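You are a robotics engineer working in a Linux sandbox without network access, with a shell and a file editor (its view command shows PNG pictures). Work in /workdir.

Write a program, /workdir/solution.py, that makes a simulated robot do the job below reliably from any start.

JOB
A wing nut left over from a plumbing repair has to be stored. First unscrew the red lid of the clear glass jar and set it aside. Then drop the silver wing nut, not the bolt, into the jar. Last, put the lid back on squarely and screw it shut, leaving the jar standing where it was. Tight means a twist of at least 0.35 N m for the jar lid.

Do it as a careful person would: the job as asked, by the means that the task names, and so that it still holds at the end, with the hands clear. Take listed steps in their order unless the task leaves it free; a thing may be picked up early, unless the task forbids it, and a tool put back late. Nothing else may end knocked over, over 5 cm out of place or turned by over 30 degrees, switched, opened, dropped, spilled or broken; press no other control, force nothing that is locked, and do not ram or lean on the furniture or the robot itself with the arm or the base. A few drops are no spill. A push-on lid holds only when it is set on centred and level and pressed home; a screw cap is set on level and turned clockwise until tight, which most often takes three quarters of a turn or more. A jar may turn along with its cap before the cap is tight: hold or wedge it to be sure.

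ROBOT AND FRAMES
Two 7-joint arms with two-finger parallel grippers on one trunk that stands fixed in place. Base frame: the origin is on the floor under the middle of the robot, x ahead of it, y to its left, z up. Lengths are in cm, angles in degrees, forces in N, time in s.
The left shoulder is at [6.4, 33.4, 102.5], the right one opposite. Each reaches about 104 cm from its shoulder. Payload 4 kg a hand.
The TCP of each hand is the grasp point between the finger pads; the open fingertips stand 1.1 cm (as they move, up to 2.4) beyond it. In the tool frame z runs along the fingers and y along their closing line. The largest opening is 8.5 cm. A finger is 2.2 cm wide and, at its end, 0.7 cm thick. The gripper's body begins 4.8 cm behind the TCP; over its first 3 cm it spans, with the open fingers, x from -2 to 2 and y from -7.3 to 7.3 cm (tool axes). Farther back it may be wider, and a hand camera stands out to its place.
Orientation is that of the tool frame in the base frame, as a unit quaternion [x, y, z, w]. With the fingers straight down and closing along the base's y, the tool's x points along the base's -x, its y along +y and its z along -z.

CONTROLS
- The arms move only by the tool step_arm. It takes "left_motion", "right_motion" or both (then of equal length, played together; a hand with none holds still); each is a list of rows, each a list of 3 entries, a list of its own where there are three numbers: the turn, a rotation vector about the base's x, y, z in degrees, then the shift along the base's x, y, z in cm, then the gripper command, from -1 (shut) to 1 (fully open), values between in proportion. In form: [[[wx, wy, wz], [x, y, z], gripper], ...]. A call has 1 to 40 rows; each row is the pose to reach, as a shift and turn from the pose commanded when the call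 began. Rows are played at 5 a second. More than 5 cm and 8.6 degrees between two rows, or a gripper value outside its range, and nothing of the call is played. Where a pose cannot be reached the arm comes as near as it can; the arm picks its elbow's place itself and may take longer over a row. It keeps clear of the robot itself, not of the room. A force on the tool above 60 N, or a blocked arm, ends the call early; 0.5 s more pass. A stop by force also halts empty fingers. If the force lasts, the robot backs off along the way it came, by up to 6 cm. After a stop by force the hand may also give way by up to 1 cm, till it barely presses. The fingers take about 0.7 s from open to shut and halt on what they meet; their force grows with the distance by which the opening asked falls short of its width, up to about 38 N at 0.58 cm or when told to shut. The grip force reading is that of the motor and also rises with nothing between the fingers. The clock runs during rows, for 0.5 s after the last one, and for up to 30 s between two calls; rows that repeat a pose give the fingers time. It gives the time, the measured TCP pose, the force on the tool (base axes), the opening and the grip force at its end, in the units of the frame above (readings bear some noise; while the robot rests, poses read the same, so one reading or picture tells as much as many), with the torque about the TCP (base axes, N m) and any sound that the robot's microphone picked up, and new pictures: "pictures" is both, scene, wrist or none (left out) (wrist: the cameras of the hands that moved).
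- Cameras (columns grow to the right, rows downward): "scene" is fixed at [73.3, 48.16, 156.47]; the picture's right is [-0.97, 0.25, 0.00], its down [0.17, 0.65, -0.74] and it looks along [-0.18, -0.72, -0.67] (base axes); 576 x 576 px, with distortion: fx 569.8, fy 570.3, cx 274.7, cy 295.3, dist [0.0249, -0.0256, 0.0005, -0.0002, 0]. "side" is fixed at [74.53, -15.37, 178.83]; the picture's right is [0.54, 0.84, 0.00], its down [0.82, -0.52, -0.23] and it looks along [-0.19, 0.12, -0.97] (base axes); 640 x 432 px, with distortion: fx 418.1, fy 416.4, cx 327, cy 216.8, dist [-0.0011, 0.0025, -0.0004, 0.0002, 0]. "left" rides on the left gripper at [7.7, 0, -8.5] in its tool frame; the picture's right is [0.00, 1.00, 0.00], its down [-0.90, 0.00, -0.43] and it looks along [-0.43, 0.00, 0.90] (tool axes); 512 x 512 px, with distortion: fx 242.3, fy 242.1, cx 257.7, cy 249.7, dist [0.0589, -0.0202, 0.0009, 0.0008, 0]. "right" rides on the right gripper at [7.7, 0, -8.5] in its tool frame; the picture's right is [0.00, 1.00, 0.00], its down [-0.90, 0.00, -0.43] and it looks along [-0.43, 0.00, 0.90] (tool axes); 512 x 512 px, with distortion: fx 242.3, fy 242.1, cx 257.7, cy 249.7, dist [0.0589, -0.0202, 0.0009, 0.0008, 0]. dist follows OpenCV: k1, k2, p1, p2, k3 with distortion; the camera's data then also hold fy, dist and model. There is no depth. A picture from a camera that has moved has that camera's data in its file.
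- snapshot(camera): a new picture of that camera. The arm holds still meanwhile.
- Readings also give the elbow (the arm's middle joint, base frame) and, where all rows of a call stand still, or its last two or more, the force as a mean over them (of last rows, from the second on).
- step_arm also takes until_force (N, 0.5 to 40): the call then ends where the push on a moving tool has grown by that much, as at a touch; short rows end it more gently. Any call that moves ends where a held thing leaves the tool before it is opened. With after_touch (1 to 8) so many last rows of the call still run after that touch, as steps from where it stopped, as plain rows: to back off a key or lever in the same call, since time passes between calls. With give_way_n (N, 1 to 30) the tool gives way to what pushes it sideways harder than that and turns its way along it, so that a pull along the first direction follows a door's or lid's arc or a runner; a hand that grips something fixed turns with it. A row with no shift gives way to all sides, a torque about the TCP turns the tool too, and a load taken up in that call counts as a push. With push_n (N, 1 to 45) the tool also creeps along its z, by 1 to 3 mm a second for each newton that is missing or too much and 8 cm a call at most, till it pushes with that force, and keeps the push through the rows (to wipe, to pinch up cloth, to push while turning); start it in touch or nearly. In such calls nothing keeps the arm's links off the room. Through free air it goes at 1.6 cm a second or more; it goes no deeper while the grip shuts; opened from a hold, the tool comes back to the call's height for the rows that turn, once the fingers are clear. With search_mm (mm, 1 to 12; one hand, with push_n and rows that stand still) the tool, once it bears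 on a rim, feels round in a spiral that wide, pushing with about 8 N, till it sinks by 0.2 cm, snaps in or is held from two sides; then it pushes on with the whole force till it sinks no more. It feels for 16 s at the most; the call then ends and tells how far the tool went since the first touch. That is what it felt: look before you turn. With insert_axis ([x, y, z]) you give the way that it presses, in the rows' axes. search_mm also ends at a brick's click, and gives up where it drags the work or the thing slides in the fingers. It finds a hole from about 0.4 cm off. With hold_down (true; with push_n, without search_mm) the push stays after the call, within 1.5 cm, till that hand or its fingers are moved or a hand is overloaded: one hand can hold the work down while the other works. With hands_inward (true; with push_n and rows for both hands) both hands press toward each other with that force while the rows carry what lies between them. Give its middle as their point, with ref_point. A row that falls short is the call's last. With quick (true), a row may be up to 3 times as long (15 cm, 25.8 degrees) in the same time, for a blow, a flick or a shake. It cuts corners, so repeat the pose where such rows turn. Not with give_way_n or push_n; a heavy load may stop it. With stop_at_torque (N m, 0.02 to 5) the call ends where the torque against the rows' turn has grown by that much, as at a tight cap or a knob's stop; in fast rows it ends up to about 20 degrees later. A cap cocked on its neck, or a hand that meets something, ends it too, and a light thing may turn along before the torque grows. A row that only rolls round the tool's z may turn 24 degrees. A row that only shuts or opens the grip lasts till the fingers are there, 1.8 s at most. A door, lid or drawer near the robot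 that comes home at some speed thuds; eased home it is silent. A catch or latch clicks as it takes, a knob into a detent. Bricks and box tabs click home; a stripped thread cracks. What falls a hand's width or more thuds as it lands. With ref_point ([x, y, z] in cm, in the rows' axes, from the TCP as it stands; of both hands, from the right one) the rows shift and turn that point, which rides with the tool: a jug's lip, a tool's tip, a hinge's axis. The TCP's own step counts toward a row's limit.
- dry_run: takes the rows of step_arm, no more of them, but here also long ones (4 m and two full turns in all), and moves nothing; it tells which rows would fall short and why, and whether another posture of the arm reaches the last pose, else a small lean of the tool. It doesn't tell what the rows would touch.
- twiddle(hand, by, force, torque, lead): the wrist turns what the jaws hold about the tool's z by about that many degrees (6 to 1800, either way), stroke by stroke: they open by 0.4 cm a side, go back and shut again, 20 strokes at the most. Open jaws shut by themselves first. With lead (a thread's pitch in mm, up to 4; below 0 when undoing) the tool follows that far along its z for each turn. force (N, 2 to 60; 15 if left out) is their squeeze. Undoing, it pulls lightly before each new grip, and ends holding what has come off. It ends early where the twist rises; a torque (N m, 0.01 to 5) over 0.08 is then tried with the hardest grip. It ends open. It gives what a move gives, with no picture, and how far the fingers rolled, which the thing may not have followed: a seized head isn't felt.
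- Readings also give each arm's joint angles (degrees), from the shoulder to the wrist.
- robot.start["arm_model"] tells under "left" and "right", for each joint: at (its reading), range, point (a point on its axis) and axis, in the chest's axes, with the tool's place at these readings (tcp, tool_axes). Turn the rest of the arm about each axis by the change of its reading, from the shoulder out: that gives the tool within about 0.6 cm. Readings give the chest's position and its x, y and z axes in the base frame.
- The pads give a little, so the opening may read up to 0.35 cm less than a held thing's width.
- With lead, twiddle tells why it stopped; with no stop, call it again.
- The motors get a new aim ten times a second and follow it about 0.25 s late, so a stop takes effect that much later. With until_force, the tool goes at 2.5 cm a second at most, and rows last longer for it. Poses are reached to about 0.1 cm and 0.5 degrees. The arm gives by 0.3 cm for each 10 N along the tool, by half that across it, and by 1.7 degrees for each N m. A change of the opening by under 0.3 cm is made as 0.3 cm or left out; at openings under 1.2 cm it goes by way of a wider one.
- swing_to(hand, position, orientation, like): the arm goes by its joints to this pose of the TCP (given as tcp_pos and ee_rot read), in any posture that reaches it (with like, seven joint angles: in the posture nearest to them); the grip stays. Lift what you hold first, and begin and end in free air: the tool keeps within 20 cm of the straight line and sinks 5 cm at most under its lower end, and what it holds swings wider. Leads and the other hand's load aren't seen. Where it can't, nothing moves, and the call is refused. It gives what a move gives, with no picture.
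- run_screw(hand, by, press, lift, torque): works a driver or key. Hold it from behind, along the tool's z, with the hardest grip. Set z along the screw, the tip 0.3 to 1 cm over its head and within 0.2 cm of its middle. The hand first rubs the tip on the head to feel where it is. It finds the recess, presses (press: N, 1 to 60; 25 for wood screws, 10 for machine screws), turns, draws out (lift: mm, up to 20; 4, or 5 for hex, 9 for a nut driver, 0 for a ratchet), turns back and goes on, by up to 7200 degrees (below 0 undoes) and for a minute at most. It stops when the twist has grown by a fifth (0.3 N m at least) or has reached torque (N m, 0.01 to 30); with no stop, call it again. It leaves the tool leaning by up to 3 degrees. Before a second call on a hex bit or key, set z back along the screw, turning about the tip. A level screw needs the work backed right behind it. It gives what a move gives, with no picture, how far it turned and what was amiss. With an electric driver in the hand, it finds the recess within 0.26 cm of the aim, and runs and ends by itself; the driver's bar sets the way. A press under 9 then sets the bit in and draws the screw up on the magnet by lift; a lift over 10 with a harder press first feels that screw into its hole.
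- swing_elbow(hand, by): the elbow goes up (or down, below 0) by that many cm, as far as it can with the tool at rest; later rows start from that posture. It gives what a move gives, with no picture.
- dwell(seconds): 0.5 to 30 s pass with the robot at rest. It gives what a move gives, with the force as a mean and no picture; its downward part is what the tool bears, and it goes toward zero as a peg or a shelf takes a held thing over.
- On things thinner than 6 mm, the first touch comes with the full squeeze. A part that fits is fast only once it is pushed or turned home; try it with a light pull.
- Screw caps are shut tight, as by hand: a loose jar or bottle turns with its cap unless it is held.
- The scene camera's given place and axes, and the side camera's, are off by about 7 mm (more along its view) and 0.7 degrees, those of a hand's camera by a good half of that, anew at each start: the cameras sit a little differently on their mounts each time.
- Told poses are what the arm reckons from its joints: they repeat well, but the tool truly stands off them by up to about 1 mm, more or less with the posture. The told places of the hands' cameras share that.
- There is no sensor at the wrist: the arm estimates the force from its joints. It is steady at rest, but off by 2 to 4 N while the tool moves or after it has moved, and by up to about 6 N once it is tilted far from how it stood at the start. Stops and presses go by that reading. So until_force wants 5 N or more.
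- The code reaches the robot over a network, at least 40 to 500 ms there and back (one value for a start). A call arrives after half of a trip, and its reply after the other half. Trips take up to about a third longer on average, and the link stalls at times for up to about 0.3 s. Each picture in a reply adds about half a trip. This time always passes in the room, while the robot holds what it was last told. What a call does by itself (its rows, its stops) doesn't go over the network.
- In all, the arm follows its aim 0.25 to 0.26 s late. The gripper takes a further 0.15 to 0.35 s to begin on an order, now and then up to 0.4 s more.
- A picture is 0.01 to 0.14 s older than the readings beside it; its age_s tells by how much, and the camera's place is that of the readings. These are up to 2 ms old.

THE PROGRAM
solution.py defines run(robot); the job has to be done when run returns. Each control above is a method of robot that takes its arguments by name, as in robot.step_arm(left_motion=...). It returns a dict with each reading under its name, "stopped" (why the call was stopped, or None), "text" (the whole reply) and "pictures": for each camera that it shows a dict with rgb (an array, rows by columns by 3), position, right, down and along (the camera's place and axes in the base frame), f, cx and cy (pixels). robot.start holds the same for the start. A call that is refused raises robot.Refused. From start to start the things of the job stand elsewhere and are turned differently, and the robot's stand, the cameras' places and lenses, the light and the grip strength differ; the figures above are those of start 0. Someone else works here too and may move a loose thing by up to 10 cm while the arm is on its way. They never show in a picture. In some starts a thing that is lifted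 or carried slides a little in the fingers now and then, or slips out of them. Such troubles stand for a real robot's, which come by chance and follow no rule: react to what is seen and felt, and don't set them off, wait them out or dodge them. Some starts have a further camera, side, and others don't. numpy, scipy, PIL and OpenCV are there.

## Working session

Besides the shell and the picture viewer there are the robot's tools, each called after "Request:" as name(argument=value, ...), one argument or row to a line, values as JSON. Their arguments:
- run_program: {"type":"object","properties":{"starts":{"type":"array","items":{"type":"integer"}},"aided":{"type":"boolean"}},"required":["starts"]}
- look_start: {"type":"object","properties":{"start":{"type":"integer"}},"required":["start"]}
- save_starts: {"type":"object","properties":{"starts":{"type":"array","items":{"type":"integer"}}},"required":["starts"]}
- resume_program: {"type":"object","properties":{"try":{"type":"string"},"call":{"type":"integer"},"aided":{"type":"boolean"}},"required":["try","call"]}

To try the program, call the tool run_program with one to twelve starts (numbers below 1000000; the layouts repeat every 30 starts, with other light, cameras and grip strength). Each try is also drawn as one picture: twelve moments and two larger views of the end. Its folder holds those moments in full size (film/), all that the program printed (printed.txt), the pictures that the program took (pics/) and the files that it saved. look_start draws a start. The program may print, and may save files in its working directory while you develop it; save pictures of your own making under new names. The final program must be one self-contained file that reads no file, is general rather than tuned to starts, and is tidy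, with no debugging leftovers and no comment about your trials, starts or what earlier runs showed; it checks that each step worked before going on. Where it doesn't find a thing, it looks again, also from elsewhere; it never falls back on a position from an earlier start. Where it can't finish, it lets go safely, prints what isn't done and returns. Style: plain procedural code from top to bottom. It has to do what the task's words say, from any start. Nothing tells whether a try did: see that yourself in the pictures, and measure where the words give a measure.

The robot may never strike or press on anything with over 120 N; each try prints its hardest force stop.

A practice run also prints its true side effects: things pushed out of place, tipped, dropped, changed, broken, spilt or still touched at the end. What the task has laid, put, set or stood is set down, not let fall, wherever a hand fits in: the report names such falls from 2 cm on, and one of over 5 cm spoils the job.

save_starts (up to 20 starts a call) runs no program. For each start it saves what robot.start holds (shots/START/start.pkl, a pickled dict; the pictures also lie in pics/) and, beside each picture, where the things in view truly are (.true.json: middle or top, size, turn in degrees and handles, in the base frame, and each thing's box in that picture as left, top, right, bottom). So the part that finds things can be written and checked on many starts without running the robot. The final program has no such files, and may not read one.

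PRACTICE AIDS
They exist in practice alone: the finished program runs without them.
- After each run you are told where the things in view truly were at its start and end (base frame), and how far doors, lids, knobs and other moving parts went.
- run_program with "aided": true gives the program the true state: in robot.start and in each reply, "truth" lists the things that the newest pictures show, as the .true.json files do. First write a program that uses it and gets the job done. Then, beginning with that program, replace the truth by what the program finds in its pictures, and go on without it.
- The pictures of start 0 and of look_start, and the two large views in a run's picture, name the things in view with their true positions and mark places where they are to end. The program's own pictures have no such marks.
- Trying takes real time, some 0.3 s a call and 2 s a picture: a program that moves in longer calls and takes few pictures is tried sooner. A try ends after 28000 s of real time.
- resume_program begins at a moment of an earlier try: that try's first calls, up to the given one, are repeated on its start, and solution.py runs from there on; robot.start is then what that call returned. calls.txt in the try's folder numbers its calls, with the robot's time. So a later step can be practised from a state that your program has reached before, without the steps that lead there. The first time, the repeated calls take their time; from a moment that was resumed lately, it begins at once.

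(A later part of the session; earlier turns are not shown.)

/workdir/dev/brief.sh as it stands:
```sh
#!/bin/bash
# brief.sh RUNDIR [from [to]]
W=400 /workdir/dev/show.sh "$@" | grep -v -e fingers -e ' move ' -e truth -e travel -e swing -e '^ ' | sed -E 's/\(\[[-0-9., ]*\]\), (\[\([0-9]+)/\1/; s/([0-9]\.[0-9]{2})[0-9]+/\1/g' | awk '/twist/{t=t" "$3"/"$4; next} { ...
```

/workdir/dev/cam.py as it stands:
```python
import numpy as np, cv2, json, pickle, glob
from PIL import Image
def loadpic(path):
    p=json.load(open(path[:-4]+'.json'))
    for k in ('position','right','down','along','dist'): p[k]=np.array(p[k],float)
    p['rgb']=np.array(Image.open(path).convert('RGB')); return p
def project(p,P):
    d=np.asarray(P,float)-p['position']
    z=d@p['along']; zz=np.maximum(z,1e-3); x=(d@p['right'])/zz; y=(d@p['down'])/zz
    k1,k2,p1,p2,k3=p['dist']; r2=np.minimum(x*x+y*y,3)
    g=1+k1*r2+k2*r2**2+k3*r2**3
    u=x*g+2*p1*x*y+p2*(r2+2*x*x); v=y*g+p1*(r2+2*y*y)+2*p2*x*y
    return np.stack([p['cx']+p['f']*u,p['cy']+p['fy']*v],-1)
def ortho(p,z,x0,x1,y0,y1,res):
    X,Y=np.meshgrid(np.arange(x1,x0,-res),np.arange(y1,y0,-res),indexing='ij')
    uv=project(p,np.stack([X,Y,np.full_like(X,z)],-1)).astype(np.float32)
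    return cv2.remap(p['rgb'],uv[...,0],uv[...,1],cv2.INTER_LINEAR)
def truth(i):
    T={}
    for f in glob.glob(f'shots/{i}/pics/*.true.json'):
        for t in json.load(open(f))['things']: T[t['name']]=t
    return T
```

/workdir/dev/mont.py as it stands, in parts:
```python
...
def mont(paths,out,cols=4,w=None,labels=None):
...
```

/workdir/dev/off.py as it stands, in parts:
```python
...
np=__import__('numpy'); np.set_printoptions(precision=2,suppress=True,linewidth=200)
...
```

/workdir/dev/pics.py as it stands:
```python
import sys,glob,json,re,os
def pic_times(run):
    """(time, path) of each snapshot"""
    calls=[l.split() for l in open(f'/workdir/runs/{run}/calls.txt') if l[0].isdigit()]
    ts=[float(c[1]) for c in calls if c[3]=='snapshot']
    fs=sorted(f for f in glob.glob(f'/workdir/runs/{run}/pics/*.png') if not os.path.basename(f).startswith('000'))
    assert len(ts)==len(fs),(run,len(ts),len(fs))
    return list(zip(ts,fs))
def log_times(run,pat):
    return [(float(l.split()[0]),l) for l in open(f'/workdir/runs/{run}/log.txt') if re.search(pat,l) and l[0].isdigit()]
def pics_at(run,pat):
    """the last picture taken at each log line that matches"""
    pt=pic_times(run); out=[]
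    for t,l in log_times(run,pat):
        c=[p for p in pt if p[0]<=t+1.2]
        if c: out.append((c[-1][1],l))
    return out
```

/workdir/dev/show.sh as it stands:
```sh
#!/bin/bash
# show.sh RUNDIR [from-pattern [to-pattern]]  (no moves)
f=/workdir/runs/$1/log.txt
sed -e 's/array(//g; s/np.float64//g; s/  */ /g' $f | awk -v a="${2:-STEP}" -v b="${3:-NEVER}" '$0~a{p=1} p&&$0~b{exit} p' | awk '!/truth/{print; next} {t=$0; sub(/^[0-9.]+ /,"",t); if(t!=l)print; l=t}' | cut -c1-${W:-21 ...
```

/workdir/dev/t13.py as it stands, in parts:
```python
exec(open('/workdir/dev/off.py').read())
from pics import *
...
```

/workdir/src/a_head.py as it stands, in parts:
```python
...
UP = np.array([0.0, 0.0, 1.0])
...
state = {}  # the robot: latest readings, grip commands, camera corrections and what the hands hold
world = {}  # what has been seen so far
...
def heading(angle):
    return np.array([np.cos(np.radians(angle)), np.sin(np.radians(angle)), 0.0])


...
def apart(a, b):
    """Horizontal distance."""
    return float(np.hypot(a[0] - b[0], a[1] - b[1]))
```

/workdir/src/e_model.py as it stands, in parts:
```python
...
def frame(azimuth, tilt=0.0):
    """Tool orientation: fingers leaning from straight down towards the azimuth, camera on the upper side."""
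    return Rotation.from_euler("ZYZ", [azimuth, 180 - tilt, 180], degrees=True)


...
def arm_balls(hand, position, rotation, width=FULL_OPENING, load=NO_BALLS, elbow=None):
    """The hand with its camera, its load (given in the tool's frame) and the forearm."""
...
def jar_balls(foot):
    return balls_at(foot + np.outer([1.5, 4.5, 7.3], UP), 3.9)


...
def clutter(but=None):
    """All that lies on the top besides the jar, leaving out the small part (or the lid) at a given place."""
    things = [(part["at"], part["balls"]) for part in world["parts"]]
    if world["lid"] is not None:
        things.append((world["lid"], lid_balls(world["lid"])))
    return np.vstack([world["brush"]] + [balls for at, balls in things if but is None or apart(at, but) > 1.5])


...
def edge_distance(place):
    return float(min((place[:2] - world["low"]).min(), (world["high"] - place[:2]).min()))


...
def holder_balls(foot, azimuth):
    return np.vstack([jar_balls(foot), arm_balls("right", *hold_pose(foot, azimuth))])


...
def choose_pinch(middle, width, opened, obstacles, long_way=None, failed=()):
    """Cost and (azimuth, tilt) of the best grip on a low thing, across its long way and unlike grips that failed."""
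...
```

Request:
run_program(
  starts=[97,90,91,92,93,94,95,98,99,105,108,109],
)

```text
start 97: the program ran to its end; ended at 329 s after 205 calls; force stops 0; side effects: none; picture: runs/031_start97/film.png
truly, at the start (base frame, cm): glass jar middle [72.8, 2.4, 84.9], turned 139.0 degrees; wing nut middle [77.7, 12.4, 81.0], turned -156.0 degrees; parts jar top [72.8, 2.4, 80.4], turned 139.0 degrees
truly, at the end (base frame, cm): glass jar middle [73.0, 2.2, 84.9], turned 137.0 degrees; wing nut middle [72.8, 0.5, 80.9], turned 173.0 degrees; parts jar top [73.0, 2.2, 80.4], turned 137.0 degrees; jar lid middle [73.0, 2.2, 89.4], turned -143.0 degrees; bolt middle [85.7, 9.0, 80.9], turned -90.0 degrees; hand brush middle [78.7, -35.0, 83.9], turned -5.0 degrees
truly, parts that move: left low cupboard door turns from 0 (shut) to 108 (open) degrees: 0 at the start, 0 to 0 on the way, 0 at the end
Done: the nut is in the jar, and the jar is shut and in its place.

start 90: the program ran to its end; ended at 347 s after 202 calls; force stops 0; side effects: none; picture: runs/031_start90/film.png
truly, at the start (base frame, cm): glass jar middle [85.2, -13.6, 84.9], turned 162.0 degrees; wing nut middle [69.1, -12.9, 81.0], turned 167.0 degrees; parts jar top [85.2, -13.6, 80.4], turned 162.0 degrees; bolt middle [71.8, 9.0, 80.9], turned -90.0 degrees
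truly, at the end (base frame, cm): glass jar middle [85.4, -13.9, 84.9], turned 158.0 degrees; wing nut middle [84.5, -13.9, 81.4], turned 178.0 degrees; parts jar top [85.4, -13.9, 80.4], turned 158.0 degrees; jar lid middle [85.4, -13.9, 89.4], turned -114.0 degrees; hand brush middle [78.7, -35.0, 83.9], turned -5.0 degrees; bolt middle [71.8, 9.0, 80.9], turned -90.0 degrees
truly, parts that move: left low cupboard door turns from 0 (shut) to 108 (open) degrees: 0 at the start, 0 to 0 on the way, 0 at the end; right low cupboard door turns from 0 (shut) to 108 (open) degrees: 0 at the start, 0 to 0 on the way, 0 at the end
Done: the nut is in the jar, and the jar is shut and in its place.

start 91: the program ran to its end; ended at 335 s after 203 calls; force stops 0; side effects: none; picture: runs/031_start91/film.png
truly, at the start (base frame, cm): glass jar middle [86.1, -18.0, 84.9], turned 78.0 degrees; wing nut middle [78.4, 5.5, 81.0], turned -132.0 degrees; parts jar top [86.1, -18.0, 80.4], turned 78.0 degrees
truly, at the end (base frame, cm): glass jar middle [86.2, -17.9, 84.9], turned 80.0 degrees; wing nut middle [85.1, -18.3, 81.4], turned -174.0 degrees; parts jar top [86.2, -17.9, 80.4], turned 80.0 degrees; jar lid middle [86.2, -17.9, 89.4], turned 161.0 degrees; hand brush middle [78.7, -35.0, 83.9], turned -5.0 degrees; bolt middle [72.4, 9.0, 80.9], turned -90.0 degrees
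truly, parts that move: left low cupboard door turns from 0 (shut) to 108 (open) degrees: 0 at the start, 0 to 0 on the way, 0 at the end; tube light switch rocker turns from -7 (shut) to 7 (open) degrees: 7 at the start, 7 to 7 on the way, 7 at the end
Done: the nut is in the jar, and the jar is shut and in its place.

start 92: the program ran to its end; ended at 319 s after 219 calls; force stops 0; side effects: none; picture: runs/031_start92/film.png
truly, at the start (base frame, cm): glass jar middle [67.5, -6.2, 84.9], turned 1.0 degrees; wing nut middle [63.9, 16.5, 81.0], turned -101.0 degrees; parts jar top [67.5, -6.2, 80.4], turned 1.0 degrees; jar lid middle [67.5, -6.2, 89.4], turned 1.0 degrees
truly, at the end (base frame, cm): glass jar middle [67.5, -6.0, 84.9], turned 0.0 degrees; wing nut middle [66.8, -6.2, 81.4], turned 9.0 degrees; parts jar top [67.5, -6.0, 80.4], turned 0.0 degrees; jar lid middle [67.5, -6.0, 89.4], turned 104.0 degrees; bolt middle [80.0, 0.6, 80.9], turned -90.0 degrees; hand brush middle [78.7, -30.0, 83.9], turned -5.0 degrees
truly, parts that move: left low cupboard door turns from 0 (shut) to 108 (open) degrees: 0 at the start, 0 to 0 on the way, 0 at the end
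Done: the nut is in the jar, and the jar is shut and in its place.

start 93: the program ran to its end; ended at 345 s after 200 calls; force stops 0; side effects: none; picture: runs/031_start93/film.png
truly, at the start (base frame, cm): glass jar middle [79.0, -3.9, 84.9], turned -143.0 degrees; wing nut middle [56.1, 6.0, 81.0], turned 41.0 degrees; parts jar top [79.0, -3.9, 80.4], turned -143.0 degrees; hand brush middle [68.7, -20.0, 83.9], turned -5.0 degrees
truly, at the end (base frame, cm): glass jar middle [79.3, -4.0, 84.9], turned -150.0 degrees; wing nut middle [79.3, -4.1, 81.4], turned 4.0 degrees; parts jar top [79.3, -4.0, 80.4], turned -150.0 degrees; jar lid middle [79.3, -4.0, 89.4], turned -34.0 degrees; hand brush middle [68.7, -20.0, 83.9], turned -5.0 degrees; bolt middle [59.7, 24.0, 80.9], turned -90.0 degrees
truly, parts that move: right low cupboard door turns from 0 (shut) to 108 (open) degrees: 0 at the start, 0 to 0 on the way, 0 at the end; left low cupboard door turns from 0 (shut) to 108 (open) degrees: 0 at the start, 0 to 0 on the way, 0 at the end
Done: the nut is in the jar, and the jar is shut and in its place.

start 94: the program ran to its end; ended at 375 s after 227 calls; force stops 0; side effects: none; picture: runs/031_start94/film.png
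truly, at the start (base frame, cm): glass jar middle [61.2, -17.4, 84.9], turned 57.0 degrees; wing nut middle [63.0, -9.7, 81.0], turned -157.0 degrees; parts jar top [61.2, -17.4, 80.4], turned 57.0 degrees; jar lid middle [61.2, -17.4, 89.4], turned 57.0 degrees; bolt middle [75.0, 17.4, 80.9], turned -90.0 degrees
truly, at the end (base frame, cm): glass jar middle [61.4, -17.9, 84.9], turned 57.0 degrees; wing nut middle [60.2, -18.3, 81.4], turned 24.0 degrees; parts jar top [61.4, -17.9, 80.4], turned 57.0 degrees; jar lid middle [61.4, -17.9, 89.4], turned 162.0 degrees; hand brush middle [73.7, -30.0, 83.9], turned -5.0 degrees; bolt middle [75.0, 17.4, 80.9], turned -90.0 degrees
truly, parts that move: right low cupboard door turns from 0 (shut) to 108 (open) degrees: 0 at the start, 0 to 0 on the way, 0 at the end; left low cupboard door turns from 0 (shut) to 108 (open) degrees: 0 at the start, 0 to 0 on the way, 0 at the end
Done: the nut is in the jar, and the jar is shut and in its place.

start 95: the program ran to its end; ended at 351 s after 202 calls; force stops 0; side effects: none; picture: runs/031_start95/film.png
truly, at the start (base frame, cm): glass jar middle [85.5, -13.9, 84.9], turned -118.0 degrees; wing nut middle [67.4, 6.9, 81.0], turned -115.0 degrees; parts jar top [85.5, -13.9, 80.4], turned -118.0 degrees
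truly, at the end (base frame, cm): glass jar middle [85.7, -13.5, 84.9], turned -118.0 degrees; wing nut middle [85.7, -13.5, 81.4], turned -156.0 degrees; parts jar top [85.7, -13.5, 80.4], turned -118.0 degrees; jar lid middle [85.7, -13.5, 89.4], turned -27.0 degrees; hand brush middle [78.7, -35.0, 83.9], turned -5.0 degrees; bolt middle [83.1, 9.0, 80.9], turned -90.0 degrees
truly, parts that move: left low cupboard door turns from 0 (shut) to 108 (open) degrees: 0 at the start, 0 to 0 on the way, 0 at the end
Done: the nut is in the jar, and the jar is shut and in its place.

start 98: the program ran to its end; ended at 437 s after 251 calls; force stops 0; side effects: none; picture: runs/031_start98/film.png
truly, at the start (base frame, cm): glass jar middle [71.9, -15.7, 84.9], turned -130.0 degrees; wing nut middle [74.6, -6.0, 81.0], turned 49.0 degrees; parts jar top [71.9, -15.7, 80.4], turned -130.0 degrees; jar lid middle [71.9, -15.7, 89.4], turned -130.0 degrees
truly, at the end (base frame, cm): glass jar middle [72.2, -15.3, 84.9], turned -118.0 degrees; wing nut middle [71.4, -17.0, 81.5], turned -16.0 degrees; parts jar top [72.2, -15.3, 80.4], turned -118.0 degrees; jar lid middle [72.2, -15.3, 89.4], turned -106.0 degrees; hand brush middle [83.7, -35.0, 83.9], turned -5.0 degrees; bolt middle [80.1, 9.0, 80.9], turned -90.0 degrees
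truly, parts that move: right low cupboard door turns from 0 (shut) to 108 (open) degrees: 0 at the start, 0 to 0 on the way, 0 at the end; left low cupboard door turns from 0 (shut) to 108 (open) degrees: 0 at the start, 0 to 0 on the way, -0 at the end
Done: the nut is in the jar, and the jar is shut and in its place.

start 99: the program ran to its end; ended at 308 s after 206 calls; force stops 0; side effects: none; picture: runs/031_start99/film.png
truly, at the start (base frame, cm): glass jar middle [78.8, -12.6, 84.9], turned 2.0 degrees; wing nut middle [86.5, 0.4, 81.0], turned 162.0 degrees; parts jar top [78.8, -12.6, 80.4], turned 2.0 degrees
truly, at the end (base frame, cm): glass jar middle [79.0, -12.9, 84.9], turned -2.0 degrees; wing nut middle [77.8, -12.9, 81.4], turned -175.0 degrees; parts jar top [79.0, -12.9, 80.4], turned -2.0 degrees; jar lid middle [79.0, -12.9, 89.4], turned 108.0 degrees; hand brush middle [73.7, -30.0, 83.9], turned -5.0 degrees; bolt middle [81.8, 14.0, 80.9], turned -90.0 degrees
truly, parts that move: left low cupboard door turns from 0 (shut) to 108 (open) degrees: 0 at the start, 0 to 0 on the way, 0 at the end
Done: the nut is in the jar, and the jar is shut and in its place.

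start 105: the program ran to its end; ended at 315 s after 200 calls; force stops 0; side effects: none; picture: runs/031_start105/film.png
truly, at the start (base frame, cm): glass jar middle [74.8, 1.8, 84.9], turned -89.0 degrees; wing nut middle [58.4, 14.9, 81.0], turned -129.0 degrees; parts jar top [74.8, 1.8, 80.4], turned -89.0 degrees
truly, at the end (base frame, cm): glass jar middle [74.9, 2.0, 84.9], turned -90.0 degrees; wing nut middle [74.9, 2.0, 81.4], turned -150.0 degrees; parts jar top [74.9, 2.0, 80.4], turned -90.0 degrees; jar lid middle [74.9, 2.0, 89.4], turned 19.0 degrees; bolt middle [80.9, 9.0, 80.9], turned -90.0 degrees; hand brush middle [73.7, -35.0, 83.9], turned -5.0 degrees; folded quilt middle [67.4, 60.1, 79.7], its own corners [[42.8, 40.2, 78.9], [43.0, 40.1, 80.5], [91.9, 40.0, 80.1], [91.9, 40.0, 78.9]], 50% lying open
truly, parts that move: left low cupboard door turns from 0 (shut) to 108 (open) degrees: 0 at the start, 0 to 0 on the way, 0 at the end
Done: the nut is in the jar, and the jar is shut and in its place.

start 108: the program ran to its end; ended at 355 s after 202 calls; force stops 0; side effects: none; picture: runs/031_start108/film.png
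truly, at the start (base frame, cm): glass jar middle [81.0, -16.4, 84.9], turned -111.0 degrees; wing nut middle [89.2, 12.0, 81.0], turned -70.0 degrees; parts jar top [81.0, -16.4, 80.4], turned -111.0 degrees
truly, at the end (base frame, cm): glass jar middle [81.1, -16.2, 84.9], turned -105.0 degrees; wing nut middle [80.2, -17.0, 81.4], turned 15.0 degrees; parts jar top [81.1, -16.2, 80.4], turned -105.0 degrees; jar lid middle [81.1, -16.2, 89.4], turned -9.0 degrees; hand brush middle [78.7, -30.0, 83.9], turned -5.0 degrees; bolt middle [93.8, 14.0, 80.9], turned -90.0 degrees
truly, parts that move: left low cupboard door turns from 0 (shut) to 108 (open) degrees: 0 at the start, 0 to 0 on the way, 0 at the end; tube light switch rocker turns from -7 (shut) to 7 (open) degrees: 7 at the start, 7 to 7 on the way, 7 at the end
Done: the nut is in the jar, and the jar is shut and in its place.

start 109: the program ran to its end; ended at 345 s after 220 calls; force stops 0; side effects: none; picture: runs/031_start109/film.png
truly, at the start (base frame, cm): glass jar middle [91.2, -3.2, 84.9], turned 140.0 degrees; wing nut middle [66.9, 12.8, 81.0], turned -53.0 degrees; parts jar top [91.2, -3.2, 80.4], turned 140.0 degrees
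truly, at the end (base frame, cm): glass jar middle [91.7, -3.4, 84.9], turned 129.0 degrees; wing nut middle [91.3, -4.2, 81.4], turned -11.0 degrees; parts jar top [91.7, -3.4, 80.4], turned 129.0 degrees; jar lid middle [91.7, -3.4, 89.4], turned -79.0 degrees; bolt middle [80.0, -0.1, 80.9], turned -90.0 degrees; hand brush middle [78.7, -30.0, 83.9], turned -5.0 degrees
truly, parts that move: left low cupboard door turns from 0 (shut) to 108 (open) degrees: 0 at the start, 0 to 0 on the way, 0 at the end
Done: the nut is in the jar, and the jar is shut and in its place.
```

```bash
cd /workdir; dev/sum.sh 031; grep -h "no view" runs/031*/log.txt; grep -h -A3 carry_to_jar runs/031*/log.txt | grep "travel gap" | cut -d' ' -f7- | tr '\n' ';'
```

```text
== 031_start105 Done: the nut is in the jar, and the jar
 W1.44 feel90.08 f+ R p1.28 in0.47 R C 60 [-0.07 -0.03 -0.11] feel90.39 s2:8 tw0.51/-0.53 s3:88 tw1.32/-1.29 feel90.1
== 031_start108 Done: the nut is in the jar, and the jar
 W2.13 feel90.13 f+ R p1.23 in0.28 R C 60 [-0.12 -0.02 -0.04] feel90.44 s2:16 tw0.55/-0.8 s3:87 tw1.49/-1.39 feel90.14
== 031_start109 Done: the nut is in the jar, and the jar
 W5.83 feel90.15 f+ R p0.0 f+ f+ R p1.24 in0.38 R C 60 [-0.06 0.01 -0.1 ] feel90.44 s2:13 tw0.53/0.1 s3:87 tw0.84/-0.25 feel90.15
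== 031_start90 Done: the nut is in the jar, and the jar
 W6.6 feel90.17 f+ R p1.25 in0.35 R C 60 [-0.06 -0.09 0.02] feel90.46 s2:12 tw0.56/-0.49 s3:87 tw0.94/-1.05 feel90.19
== 031_start91 Done: the nut is in the jar, and the jar
 W4.09 feel90.24 f+ R p1.4 in0.34 R C 60 [-0.09 0.04 0.7 ] S [-0.33 -0.13 -0.11] None feel90.52 s2:9 tw0.45/-0.56 s3:88 tw1.43/-1.37 feel90.24
== 031_start92 Done: the nut is in the jar, and the jar
 W2.29 feel90.14 f+ R MOVED f+ f+ R p1.25 | 169.1 carry_to_jar 2.52 [62.9 10.7 85.84] [66.98 14.59 85.84 in0.42 R C 60 [-0.01 -0.04 0.02] feel90.45 s2:23 tw0.49/-1.07 s3:87 tw1.34/-1.92 feel90.14
== 031_start93 Done: the nut is in the jar, and the jar
 W2.66 feel90.13 f+ R p1.25 in0.37 R C 45 [-0.03 0. -0.01] feel90.46 s2:10 tw0.56/-0.59 s3:85 tw0.9/-0.74 feel90.13
== 031_start94 Done: the nut is in the jar, and the jar
 W4.46 feel90.05 f+ R p0.0 f+ f+ R p1.4 in0.39 R C 60 [0.01 0.01 0.83] S [-0.04 -0.09 -0.09] feel90.35 s2:20 tw0.68/0.07 s3:87 tw1.1/-0.33 feel90.05
== 031_start95 Done: the nut is in the jar, and the jar
 W9.46 feel90.12 f+ R p1.23 in0.46 R C 60 [0.01 0.03 0.69] S [-0.08 -0.01 -0.14] feel90.46 s2:16 tw0.51/-0.42 s3:88 tw0.62/-0.7 feel90.15
== 031_start97 Done: the nut is in the jar, and the jar
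 W2.88 feel90.06 f+ R p1.41 in0.14 R C 60 [0.1 0.06 0.82] S [-0.1 -0.08 -0.04] feel90.38 s2:16 tw0.66/-0.71 s3:87 tw1.25/-1.43 feel90.09
== 031_start98 Done: the nut is in the jar, and the jar
 W12.55 feel90.09 f+ R p0.0 f+ f+ R W16.54 f+ R p1.23 in0.28 R C 30 [ 0.09 -0.02 1.08] S [0.7 0.27 0.79] None feel90.39 s2:15 tw0.64/-1.04 s3:87 tw0.97/-1.36 feel90.07
== 031_start99 Done: the nut is in the jar, and the jar
 W1.8 feel90.12 f+ R p1.29 in0.41 R C 60 [ 0.04 -0.03 0.92] S [-0.18 -0.08 0.03] feel90.44 s2:15 tw0.62/-0.46 s3:88 tw0.71/-0.35 feel90.13
parts at the end [2, 2, 2, 1, 2, 3, 5, 1, 4, 1, 6, 1]
2.73 height 96.68;2.74 height 96.73;2.73 height 96.75;2.75 height 96.78;2.78 height 96.84;2.76 height 96.75;2.74 height 96.73;2.74 height 96.65;2.73 height 96.72;2.76 height 96.66;4.36 height 98.55;2.74 height 96.72;
```

```bash
cd /workdir; W=330 dev/show.sh 031_start98 | awk '/STEP screw/{f=1} f{print} /stroke 0/{exit}' | grep -v travel | sed -E 's/Tz.*op /op/; s/J \[[^]]*\]//' | cut -c1-200; grep "work spot" runs/031_start98/log.txt; python3 - <<'E'
import sys; sys.path.insert(0,'/workdir/dev')
from pics import *; from mont import mont
fs=[pics_at('031_start98',p)[-1][0] for p in ('see_lid','held_lid')]
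import glob
mont(fs+[sorted(glob.glob('/workdir/runs/031_start98/film/*'))[9]],'/tmp/m.png',3,400)
E
```

```text
261.2 STEP screw the lid back on
263.6 move left [ 65.92 -15.17 105.99] miss [-0.03 -0.09 -0.12] F [1.3, -1.0, 0.9] op8.52  
268.4 move left [ 48. 30. 105.99] miss [0.09 0.01 0.05] F [2.2, 0.9, 2.0] op8.52  
268.4 bring_jar [69.26 11.59 79.8 ] -15.08 6.04 ([72.30910115, -4.35534786, 79.99008154]), 7.460207608254056, 2.8)
269.7 move right [ 69.09 -20.61 87.92] miss [0.01 0.02 0.04] F [-1.4, -0.2, -1.6] op6.93  
273.7 move right [72.31 -4.36 87.92] miss [ 0.01 0.01 -0.07] F [-1.1, -0.8, -1.0] op6.93  
277.9 move right [69.26 11.59 87.92] miss [-0.03 -0.05 0.03] F [-1.8, 0.1, -1.2] op6.93  
281.1 move right [69.23 11.54 84.69] miss [0.05 0.08 0.58] F [-0.3, -1.0, 2.0] op6.93  stopped in row 11 (right hand): the force on the tool changed by as much as was asked; the commanded pose now lie
282.5 fingers right 8.5 8.52 0.1
282.5 close_on_jar [69.2 11.85 79.96] [69.28 11.62 85.28] ([ 0.12, 0.01, -0.03, -0. , 0. , -1.13]), [(72, 72)])
283.6 move right [69.2 11.85 85.19] miss [-0.08 -0.05 0.01] F [0.4, -0.7, 2.1] op8.52  
285.7 fingers right 0 6.96 32.8
289.1 move left [ 69.2 11.85 106.15] miss [0.03 0.06 0.13] F [1.1, 0.5, 1.7] op8.52  
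290.6 move left [69.2 11.85 95.59] miss [-0.04 0.05 -0.01] F [0.6, 1.4, -0.5] op8.52  
292.0 see_jar left [69.62 11.8 79.99] ([-0.04, 0.1 , -0. , -0. , -0. , -0.19]), [(68, 68)])
293.2 fingers left 8.5 8.52 0.0
294.3 move left [69.16 11.91 99.99] miss [-0.06 -0.01 -0. ] F [1.3, -0.2, 0.0] op8.52  
295.8 move left [65.65 2.36 99.99] miss [ 0.03 0.03 -0.03] F [3.1, 0.6, 0.7] op8.52  
295.8 locate_lid [68.64 0.78 81.48] [64.97 -7.81 81.49] ([ 0.02, 0.1 , -0. , 0. , 0. , -0.46]), [(72, 72)])
295.8 reach_for [64.97 -7.81 81.49] None 0.39 ((-45.13023544219214), 10) []
297.2 fingers left 8.5 8.52 0.1
298.7 move left [65. -7.83 99.98] miss [-0.01 -0.11 0. ] F [2.0, 1.3, 1.0] op8.52  
300.5 move left [65. -7.83 86.12] miss [-0.01 0.04 0.02] F [2.2, -1.2, 1.8] op8.52  
301.8 see_lid [65.04 -7.88 81.48] ([-0.02, 0.07, -0.01, 0. , -0. , -0.91]), [(62, 72)])
303.3 move left [65.07 -7.9 84.62] miss [ 0.01 0. -0.1 ] F [2.3, -0.5, 0.7] op8.52  
305.1 move left [65.07 -7.9 82.12] miss [-0.02 0.01 0.06] F [1.2, -0.3, 2.4] op8.52  
307.3 fingers left 0 6.09 32.0
308.6 move left [65.07 -7.9 85.12] miss [ 0.07 -0.02 0.02] F [1.6, 0.2, 2.5] op6.09  
310.3 move left [65.14 -7.92 97.73] miss [-0.05 0.01 0.05] F [2.0, 1.0, 2.8] op6.09  
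313.2 move left [69.64 11.81 97.73] miss [0.02 0.08 0.02] F [2.2, -1.1, 1.3] op6.09  
315.0 move left [69.64 11.81 93.73] miss [-0. -0.05 -0.07] F [1.0, 0.2, 1.1] op6.09  
315.0 held_lid ([69.98495644, 12.27208777, 93.36022867]), [-0.00800693, 0.11825882, 0.99295052])) ([ 0.37, 0.53, 0.34, -6.48, -0.52, 0.07]), [(48, 60)])
316.2 move left [69.28 11.25 92.13] miss [ 0.06 -0.01 0. ] F [1.1, -1.8, 1.3] op6.09  
318.4 move left [69.28 11.25 90.13] miss [ 0.09 -0.02 1.58] F [1.0, -1.5, 3.0] op6.09  stopped in row 8 (left hand): the force on the tool changed by as much as was asked; the commanded pose now lies 
318.4 lid contact 30 [ 0.09 -0.02 1.08]
335.6 lid search [0.7 0.27 0.79] None
338.0 fingers left 8.5 8.52 0.0
339.1 move left [69.62 11.8 95.59] miss [ 0.33 -0.09 -0.32] F [2.6, 0.1, 0.1] op8.52  
341.2 move left [69.62 11.8 95.59] miss [ 0.03 0.02 -0.03] F [2.7, -1.4, 0.7] op8.52  
343.2 fingers left 0 0.0 26.0
344.0 move left [69.62 11.8 94.29] miss [-0.02 0.03 0.04] F [1.7, 0.1, 1.4] op0.0  
347.0 move left [69.62 11.8 90.99] miss [ 0.01 -0.03 1.8 ] F [0.7, 0.1, 3.0] op0.0  stopped in row 12 (left hand): the force on the tool changed by as much as was asked; the commanded pose now lies on
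347.8 move left [69.62 11.8 95.59] miss [-0.08 0.05 -0.09] F [1.8, 1.7, 1.4] op0.0  
348.6 move left [69.62 11.8 95.59] miss [ 0.11 -0.01 -0.01] F [2.0, 1.5, 2.2] op0.0  
350.5 fingers left 8.5 8.52 0.1
350.5 feel_lid False 90.39
352.3 move left [69.62 11.8 91.89] miss [ 0. -0.01 -0.03] F [1.0, 0.7, 1.6] op8.52  
353.8 fingers left 7.6 7.65 0.0
354.6 move left [69.62 11.8 90.89] miss [-0.04 0.04 0.01] F [2.7, -0.1, 0.0] op7.65  
356.5 fingers left 0 6.03 32.8
360.7 move left [69.57 11.85 90.92] miss [ 0.02 -0.16 -0.08] F [-1.6, -0.7, 6.0] op6.03  
360.7 stroke 0 left over 0.34 0.1 [0.04, 0.1]
48.3 work spot (array([69.14592867, 11.31318184, 79.7977542 ]), -15) 12.55
188.2 work spot (array([ 69.14592867, -20.68681816,  79.99008154]), 30) 16.54
```

View /tmp/m.png

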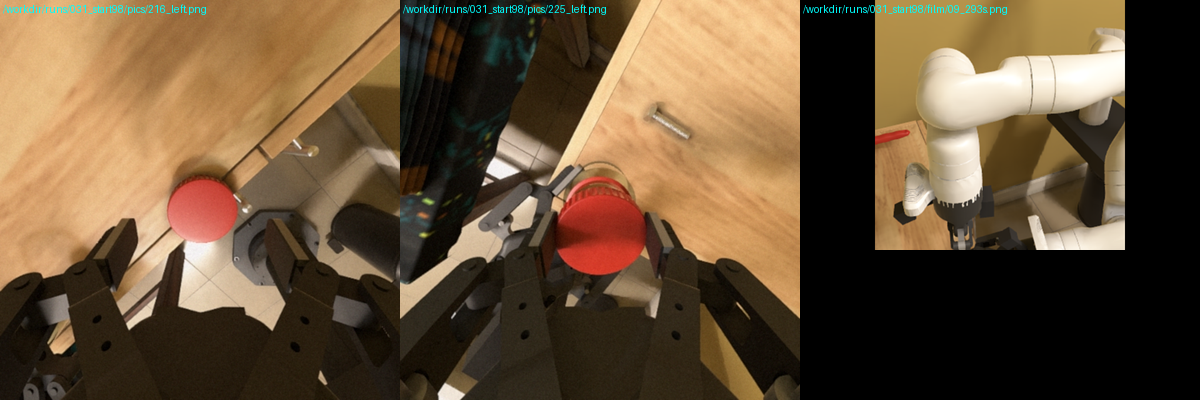

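```bash
cd /workdir; W=330 dev/show.sh 031_start98 | awk '$1>186 && $1<225' | grep -v travel | sed -E 's/Tz.*op /op/; s/J \[[^]]*\]//' | cut -c1-170; python3 - <<'E'
import sys; sys.path.insert(0,'/workdir/dev')
from pics import *; from mont import mont
pt=[p for p in pic_times('031_start98') if 170<p[0]<296]
print([(t,f[-13:-4]) for t,f in pt])
pt=[pt[i] for i in (1,2,3,5,6,9,10,11)]
mont([f for t,f in pt],'/tmp/m.png',4,300,[str(t) for t,f in pt])
E
```

```text
188.2 move left [ 48. 30. 105.99] miss [-0.01 0.08 0.22] F [0.8, -0.3, 1.4] op8.52  
188.2 work spot ([ 69.14592867, -20.68681816, 79.99008154]), 30) 16.54
188.2 bring_jar [ 69.15 -20.69 79.99] 30 6.04 ([72.22360436, -4.5066144 , 79.99008154]), 7.460839677926092, 2.8)
191.3 move right [69.2 11.61 87.85] miss [ 0.06 -0.02 0.06] F [-2.1, -0.9, 0.0] op6.72  
195.3 move right [72.22 -4.51 87.85] miss [-0.08 0.07 0.08] F [-1.7, 2.1, 4.3] op6.69  
199.3 move right [ 69.15 -20.69 87.85] miss [0.03 0.06 0.04] F [-2.2, 4.0, 5.2] op6.69  
200.6 move right [ 69.18 -20.63 84.69] miss [-0.03 -0.04 3.22] F [-0.8, 0.0, 3.0] op6.63  stopped in row 3 (right hand): the force on the tool changed by as much as was a
202.7 fingers right 8.5 8.49 0.0
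202.7 close_on_jar [ 69.04 -20.52 79.97] [ 69.15 -20.68 87.9 ] ([ 0.01, -0.04, -0.02, -0. , 0. , -1.36]), [(72, 72)])
204.7 move right [ 69.04 -20.52 85.19] miss [ 0.08 -0.08 -0.11] F [1.3, -0.2, -1.0] op8.49  
206.9 fingers right 0 6.93 32.5
212.1 move left [ 69.04 -20.52 106.2 ] miss [0.02 0.04 0.13] F [3.7, 0.3, 0.7] op8.52  
214.3 move left [ 69.04 -20.52 95.59] miss [-0.05 -0.08 -0.13] F [1.5, 0.3, 0.7] op8.52  
215.6 see_jar left [ 69.36 -20.32 79.99] ([ 0.02, 0.05, -0. , -0. , 0. , -0.29]), [(70, 72)])
216.9 fingers left 8.5 8.52 0.1
218.0 move left [ 69. -20.59 99.49] miss [ 0.02 0.13 -0.06] F [2.7, 1.6, 2.0] op8.52  
221.2 move left [ 65.94 -15.18 99.49] miss [-0.01 -0.06 0.21] F [2.9, 1.7, 0.5] op8.52  
222.2 move left [ 65.94 -15.18 94.99] miss [-0. 0.04 -0.15] F [1.7, 0.1, 1.8] op8.52  
224.5 move left [81.15 -9.42 94.84] miss [-0. -0.03 -0.01] F [1.9, 0.4, 3.2] op8.52  
[(176.4, '/131_left'), (180.2, '/135_left'), (182.0, '/137_left'), (202.8, '147_right'), (214.4, '/153_left'), (215.8, '/155_left'), (222.3, '/160_left'), (225.7, '/164_left'), (230.3, '/168_left'), (261.3, '/188_left'), (282.6, '198_right'), (290.8, '/203_left'), (292.1, '/205_left'), (295.9, '/210_left')]
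```

View /tmp/m.png

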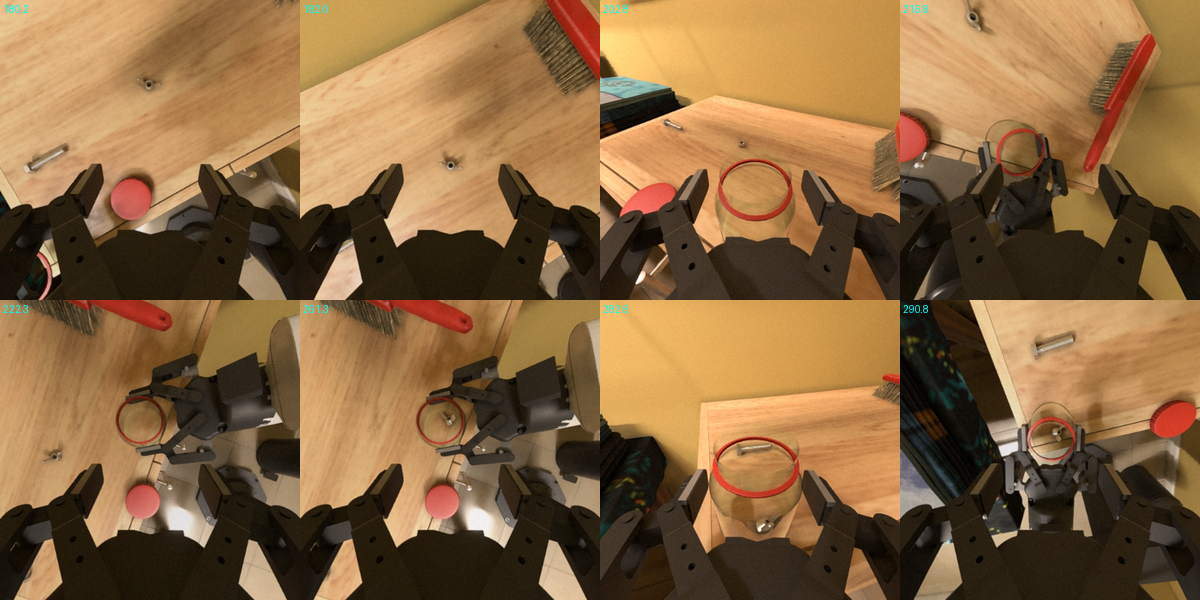

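```bash
cd /workdir; cat dev/t9.py; grep -h "bring_jar" runs/0{18,26,27,28,29,31}*/log.txt | grep -c "2.8)"; grep -h "bring_jar" runs/0{18,26,27,28,29,31}*/log.txt | wc -l;  grep "bring_jar" runs/0{18,26,27,28,29,31}*/log.txt | grep "2.8)" | cut -c1-110
```

```text
exec(open('dev/off.py').read())
import copy
W=pickle.load(open('/tmp/W.pkl','rb')); rng=np.random.default_rng(int(sys.argv[1]))
tot=np.zeros(4,int)
for i in range(20):
  for k in range(4):
    w0,(foot,side),(ls,_),n=W[i]; world.clear(); world.update(copy.deepcopy(w0)); world.update(jar=foot,lid=ls+1.5*UP,open=True)
    while True:
        p=foot+rng.uniform(4.8,8)*heading(rng.uniform(0,360))+.9*UP; d=p-world['nut']
        if edge_distance(p)>2 and apart(p,ls)>4.5 and all(apart(p,q['middle'])>4 for q in world['parts'][1:2]): break
    part=world['parts'][0]; part['at']=part['at']+d; part['balls']=part['balls']+[*d,0]; world['nut']=p; lw=rng.uniform(0,180)
    A=choose_pinch(p,1.2,4.5,np.vstack([clutter(p),holder_balls(foot,side)]),lw)[0]
    tot[0]+=1
    if A<50: tot[1]+=1; continue
    c0,g=choose_pinch(p,1.2,4.5,clutter(p),lw); C=99; t=time.time(); sp=None
    if c0<50:
        sp=choose_work_spot(foot,side,p,arm_balls('left',*pinch_pose(p,*g,1.2),4.5),25)
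        if sp: C=choose_pinch(p,1.2,4.5,np.vstack([clutter(p),holder_balls(*sp)]),lw)[0]
    tot[2]+=C<50; tot[3]+=c0<50; t=time.time()-t
    ln=sp and round(angle_between(dip_pose(*sp)[1].apply(UP),-UP))
    if C>=50 or t>8 or k==0: print(i,p[:2].round(0),'jar',foot[:2].round(0),'lid',ls[:2].round(0),f"free {c0:.1f} C {C:.1f} w{state['work_cost']:.1f}",sp and (sp[0][:2].round(0).tolist(),sp[1]),ln,f'{t:.0f}s',flush=True)
print('n, A ok, C, free',tot)
6
105
runs/026_start61/log.txt:354.5 bring_jar [ 86.17 -18.16  80.  ] 15 6.0 (array([75.72169165, -2.94045565, 79.95
runs/026_start64/log.txt:364.6 bring_jar [ 61.29 -17.43  79.99] -15 6.0 (array([62.09574053, -6.90730405, 79.9
runs/026_start68/log.txt:52.0 bring_jar [68.54 12.47 79.95] 15 6.0 (array([70.87382977, -8.61818797, 79.947099
runs/028_start31/log.txt:330.6 bring_jar [ 86.18 -18.01  80.01] 15 6.0 (array([75.48025999, -3.14976187, 80.05
runs/031_start98/log.txt:188.2 bring_jar [ 69.15 -20.69  79.99] 30 6.04 (array([72.22360436, -4.5066144 , 79.9
runs/031_start98/log.txt:268.4 bring_jar [69.26 11.59 79.8 ] -15.08 6.04 (array([72.30910115, -4.35534786, 79.
```

```bash
cd /workdir; cat > dev/t14.py <<'E'
exec(open('/workdir/dev/off.py').read())
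for run,st in (('026_start61',6),('026_start64',6),('028_start31',6),('026_start68',1)):
    s,w=pickle.load(open(f'/workdir/runs/{run}/step{st}.pkl','rb')); state.update(s); world.clear(); world.update(w)
    print(run,'jar',w['jar'][:2].round(),w['side'],'home',w.get('home'),'nut',w['nut'][:2].round(),'low',w['low'].round(),[(p['middle'][:2].round().tolist(),round(float(p['promise']),2),len(p['balls'])) for p in w['parts']])
E
python3 dev/t14.py
cat > dev/t15.py <<'E'
exec(open('/workdir/dev/off.py').read())
import copy
from multiprocessing import Pool
W=pickle.load(open('/tmp/W.pkl','rb'))
def job(i):
  rng=np.random.default_rng(i); out=[]
  for k in range(12):
    w0,(foot,side),(ls,_),n=W[i]; world.clear(); world.update(copy.deepcopy(w0)); world.update(jar=foot,lid=ls+1.5*UP,open=True)
    while True:
        p=world['nut']+rng.uniform(4,10)*heading(rng.uniform(0,360)); d=p-world['nut']
        if edge_distance(p)>2 and apart(p,ls)>5.5 and apart(p,foot)>6 and all(apart(p,q['middle'])>4 for q in world['parts'][1:2]): break
    part=world['parts'][0]; part['at']=part['at']+d; part['balls']=part['balls']+[*d,0]; world['nut']=p; lw=rng.uniform(0,180)
    A=choose_pinch(p,1.2,4.5,np.vstack([clutter(p),holder_balls(foot,side)]),lw)[0]
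    B=C=0
    if A>=50:
        B=choose_pinch(p,1.2,4.5,np.vstack([clutter(p),jar_balls(foot),arm_balls('right',np.array([60,-28,112.]),frame(0,78))]),lw)[0]
        C=choose_pinch(p,1.2,4.5,clutter(p),lw)[0]
    out.append((i,A,B,C,*p[:2],apart(p,foot)))
  return out
r=np.array(sum(Pool(4).map(job,range(20)),[]))
print(len(r),'held ok',(r[:,1]<50).sum(),'withdrawn ok',((r[:,1]>=50)&(r[:,2]<50)).sum(),'move needed',((r[:,2]>=50)&(r[:,3]<50)).sum(),'none',(r[:,3]>=50).sum())
print(r[r[:,1]>=50].round(0))
E
python3 dev/t15.py
```

```text
026_start61 jar [65. 12.] 14.941974168827157 home (array([ 86.17, -18.16,  80.  ]), 15) nut [78.  5.] low [ 59. -47.] [([67.0, 17.0], 1.23, 6), ([72.0, 17.0], 1.19, 5), ([74.0, 17.0], 0.9, 3), ([73.0, 6.0], 0.4, 4), ([87.0, 17.0], 0.36, 8), ([73.0, 9.0], 0.32, 46), ([68.0, 4.0], 0.2, 19), ([81.0, 18.0], -0.09, 16)]
026_start64 jar [63.  4.] 15.273088643529087 home (array([ 61.29, -17.43,  79.99]), -15) nut [ 63. -10.] low [ 53. -43.] [([75.0, 14.0], 0.61, 16), ([64.0, -8.0], 0.33, 63), ([75.0, 17.0], 0.16, 41)]
028_start31 jar [65. 12.] 14.976194008653168 home (array([ 86.18, -18.01,  80.01]), 15) nut [78.  5.] low [ 58. -48.] [([73.0, 6.0], 0.23, 5), ([73.0, 9.0], 0.21, 45), ([68.0, 3.0], 0.16, 29)]
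026_start68 jar [ 72. -16.] 15.0 home None nut [75. -6.] low [ 64. -49.] [([75.0, -7.0], 0.92, 20), ([81.0, 8.0], 0.2, 39)]
240 held ok 226 withdrawn ok 7 move needed 4 none 3
[[  0.  58.  58.   0.  68.  -5.   6.]
 [  0.  56.   1.   1.  64. -10.  11.]
 [  0.  59.   2.   0.  63.  -8.   8.]
 [  0.  59.   1.   0.  63.  -8.   8.]
 [  4.  62.   1.   0.  57.  -2.   9.]
 [  4.  59.   4.   0.  62.  -2.   8.]
 [  5.  57.  57.   1.  70.  -2.   6.]
 [  5.  55.  55.   1.  69.   0.   6.]
 [ 10.  77.   7.   7.  92.  -8.  31.]
 [ 11.  57.  57.  57.  76.   2.  17.]
 [ 16.  56.  56.   1.  70.  -2.   6.]
 [ 17.  56.   9.   7.  76.   2.  14.]
 [ 18.  59.  59.  59.  95.  18.  31.]
 [ 18.  56.  56.  56.  96.  18.  31.]]
```

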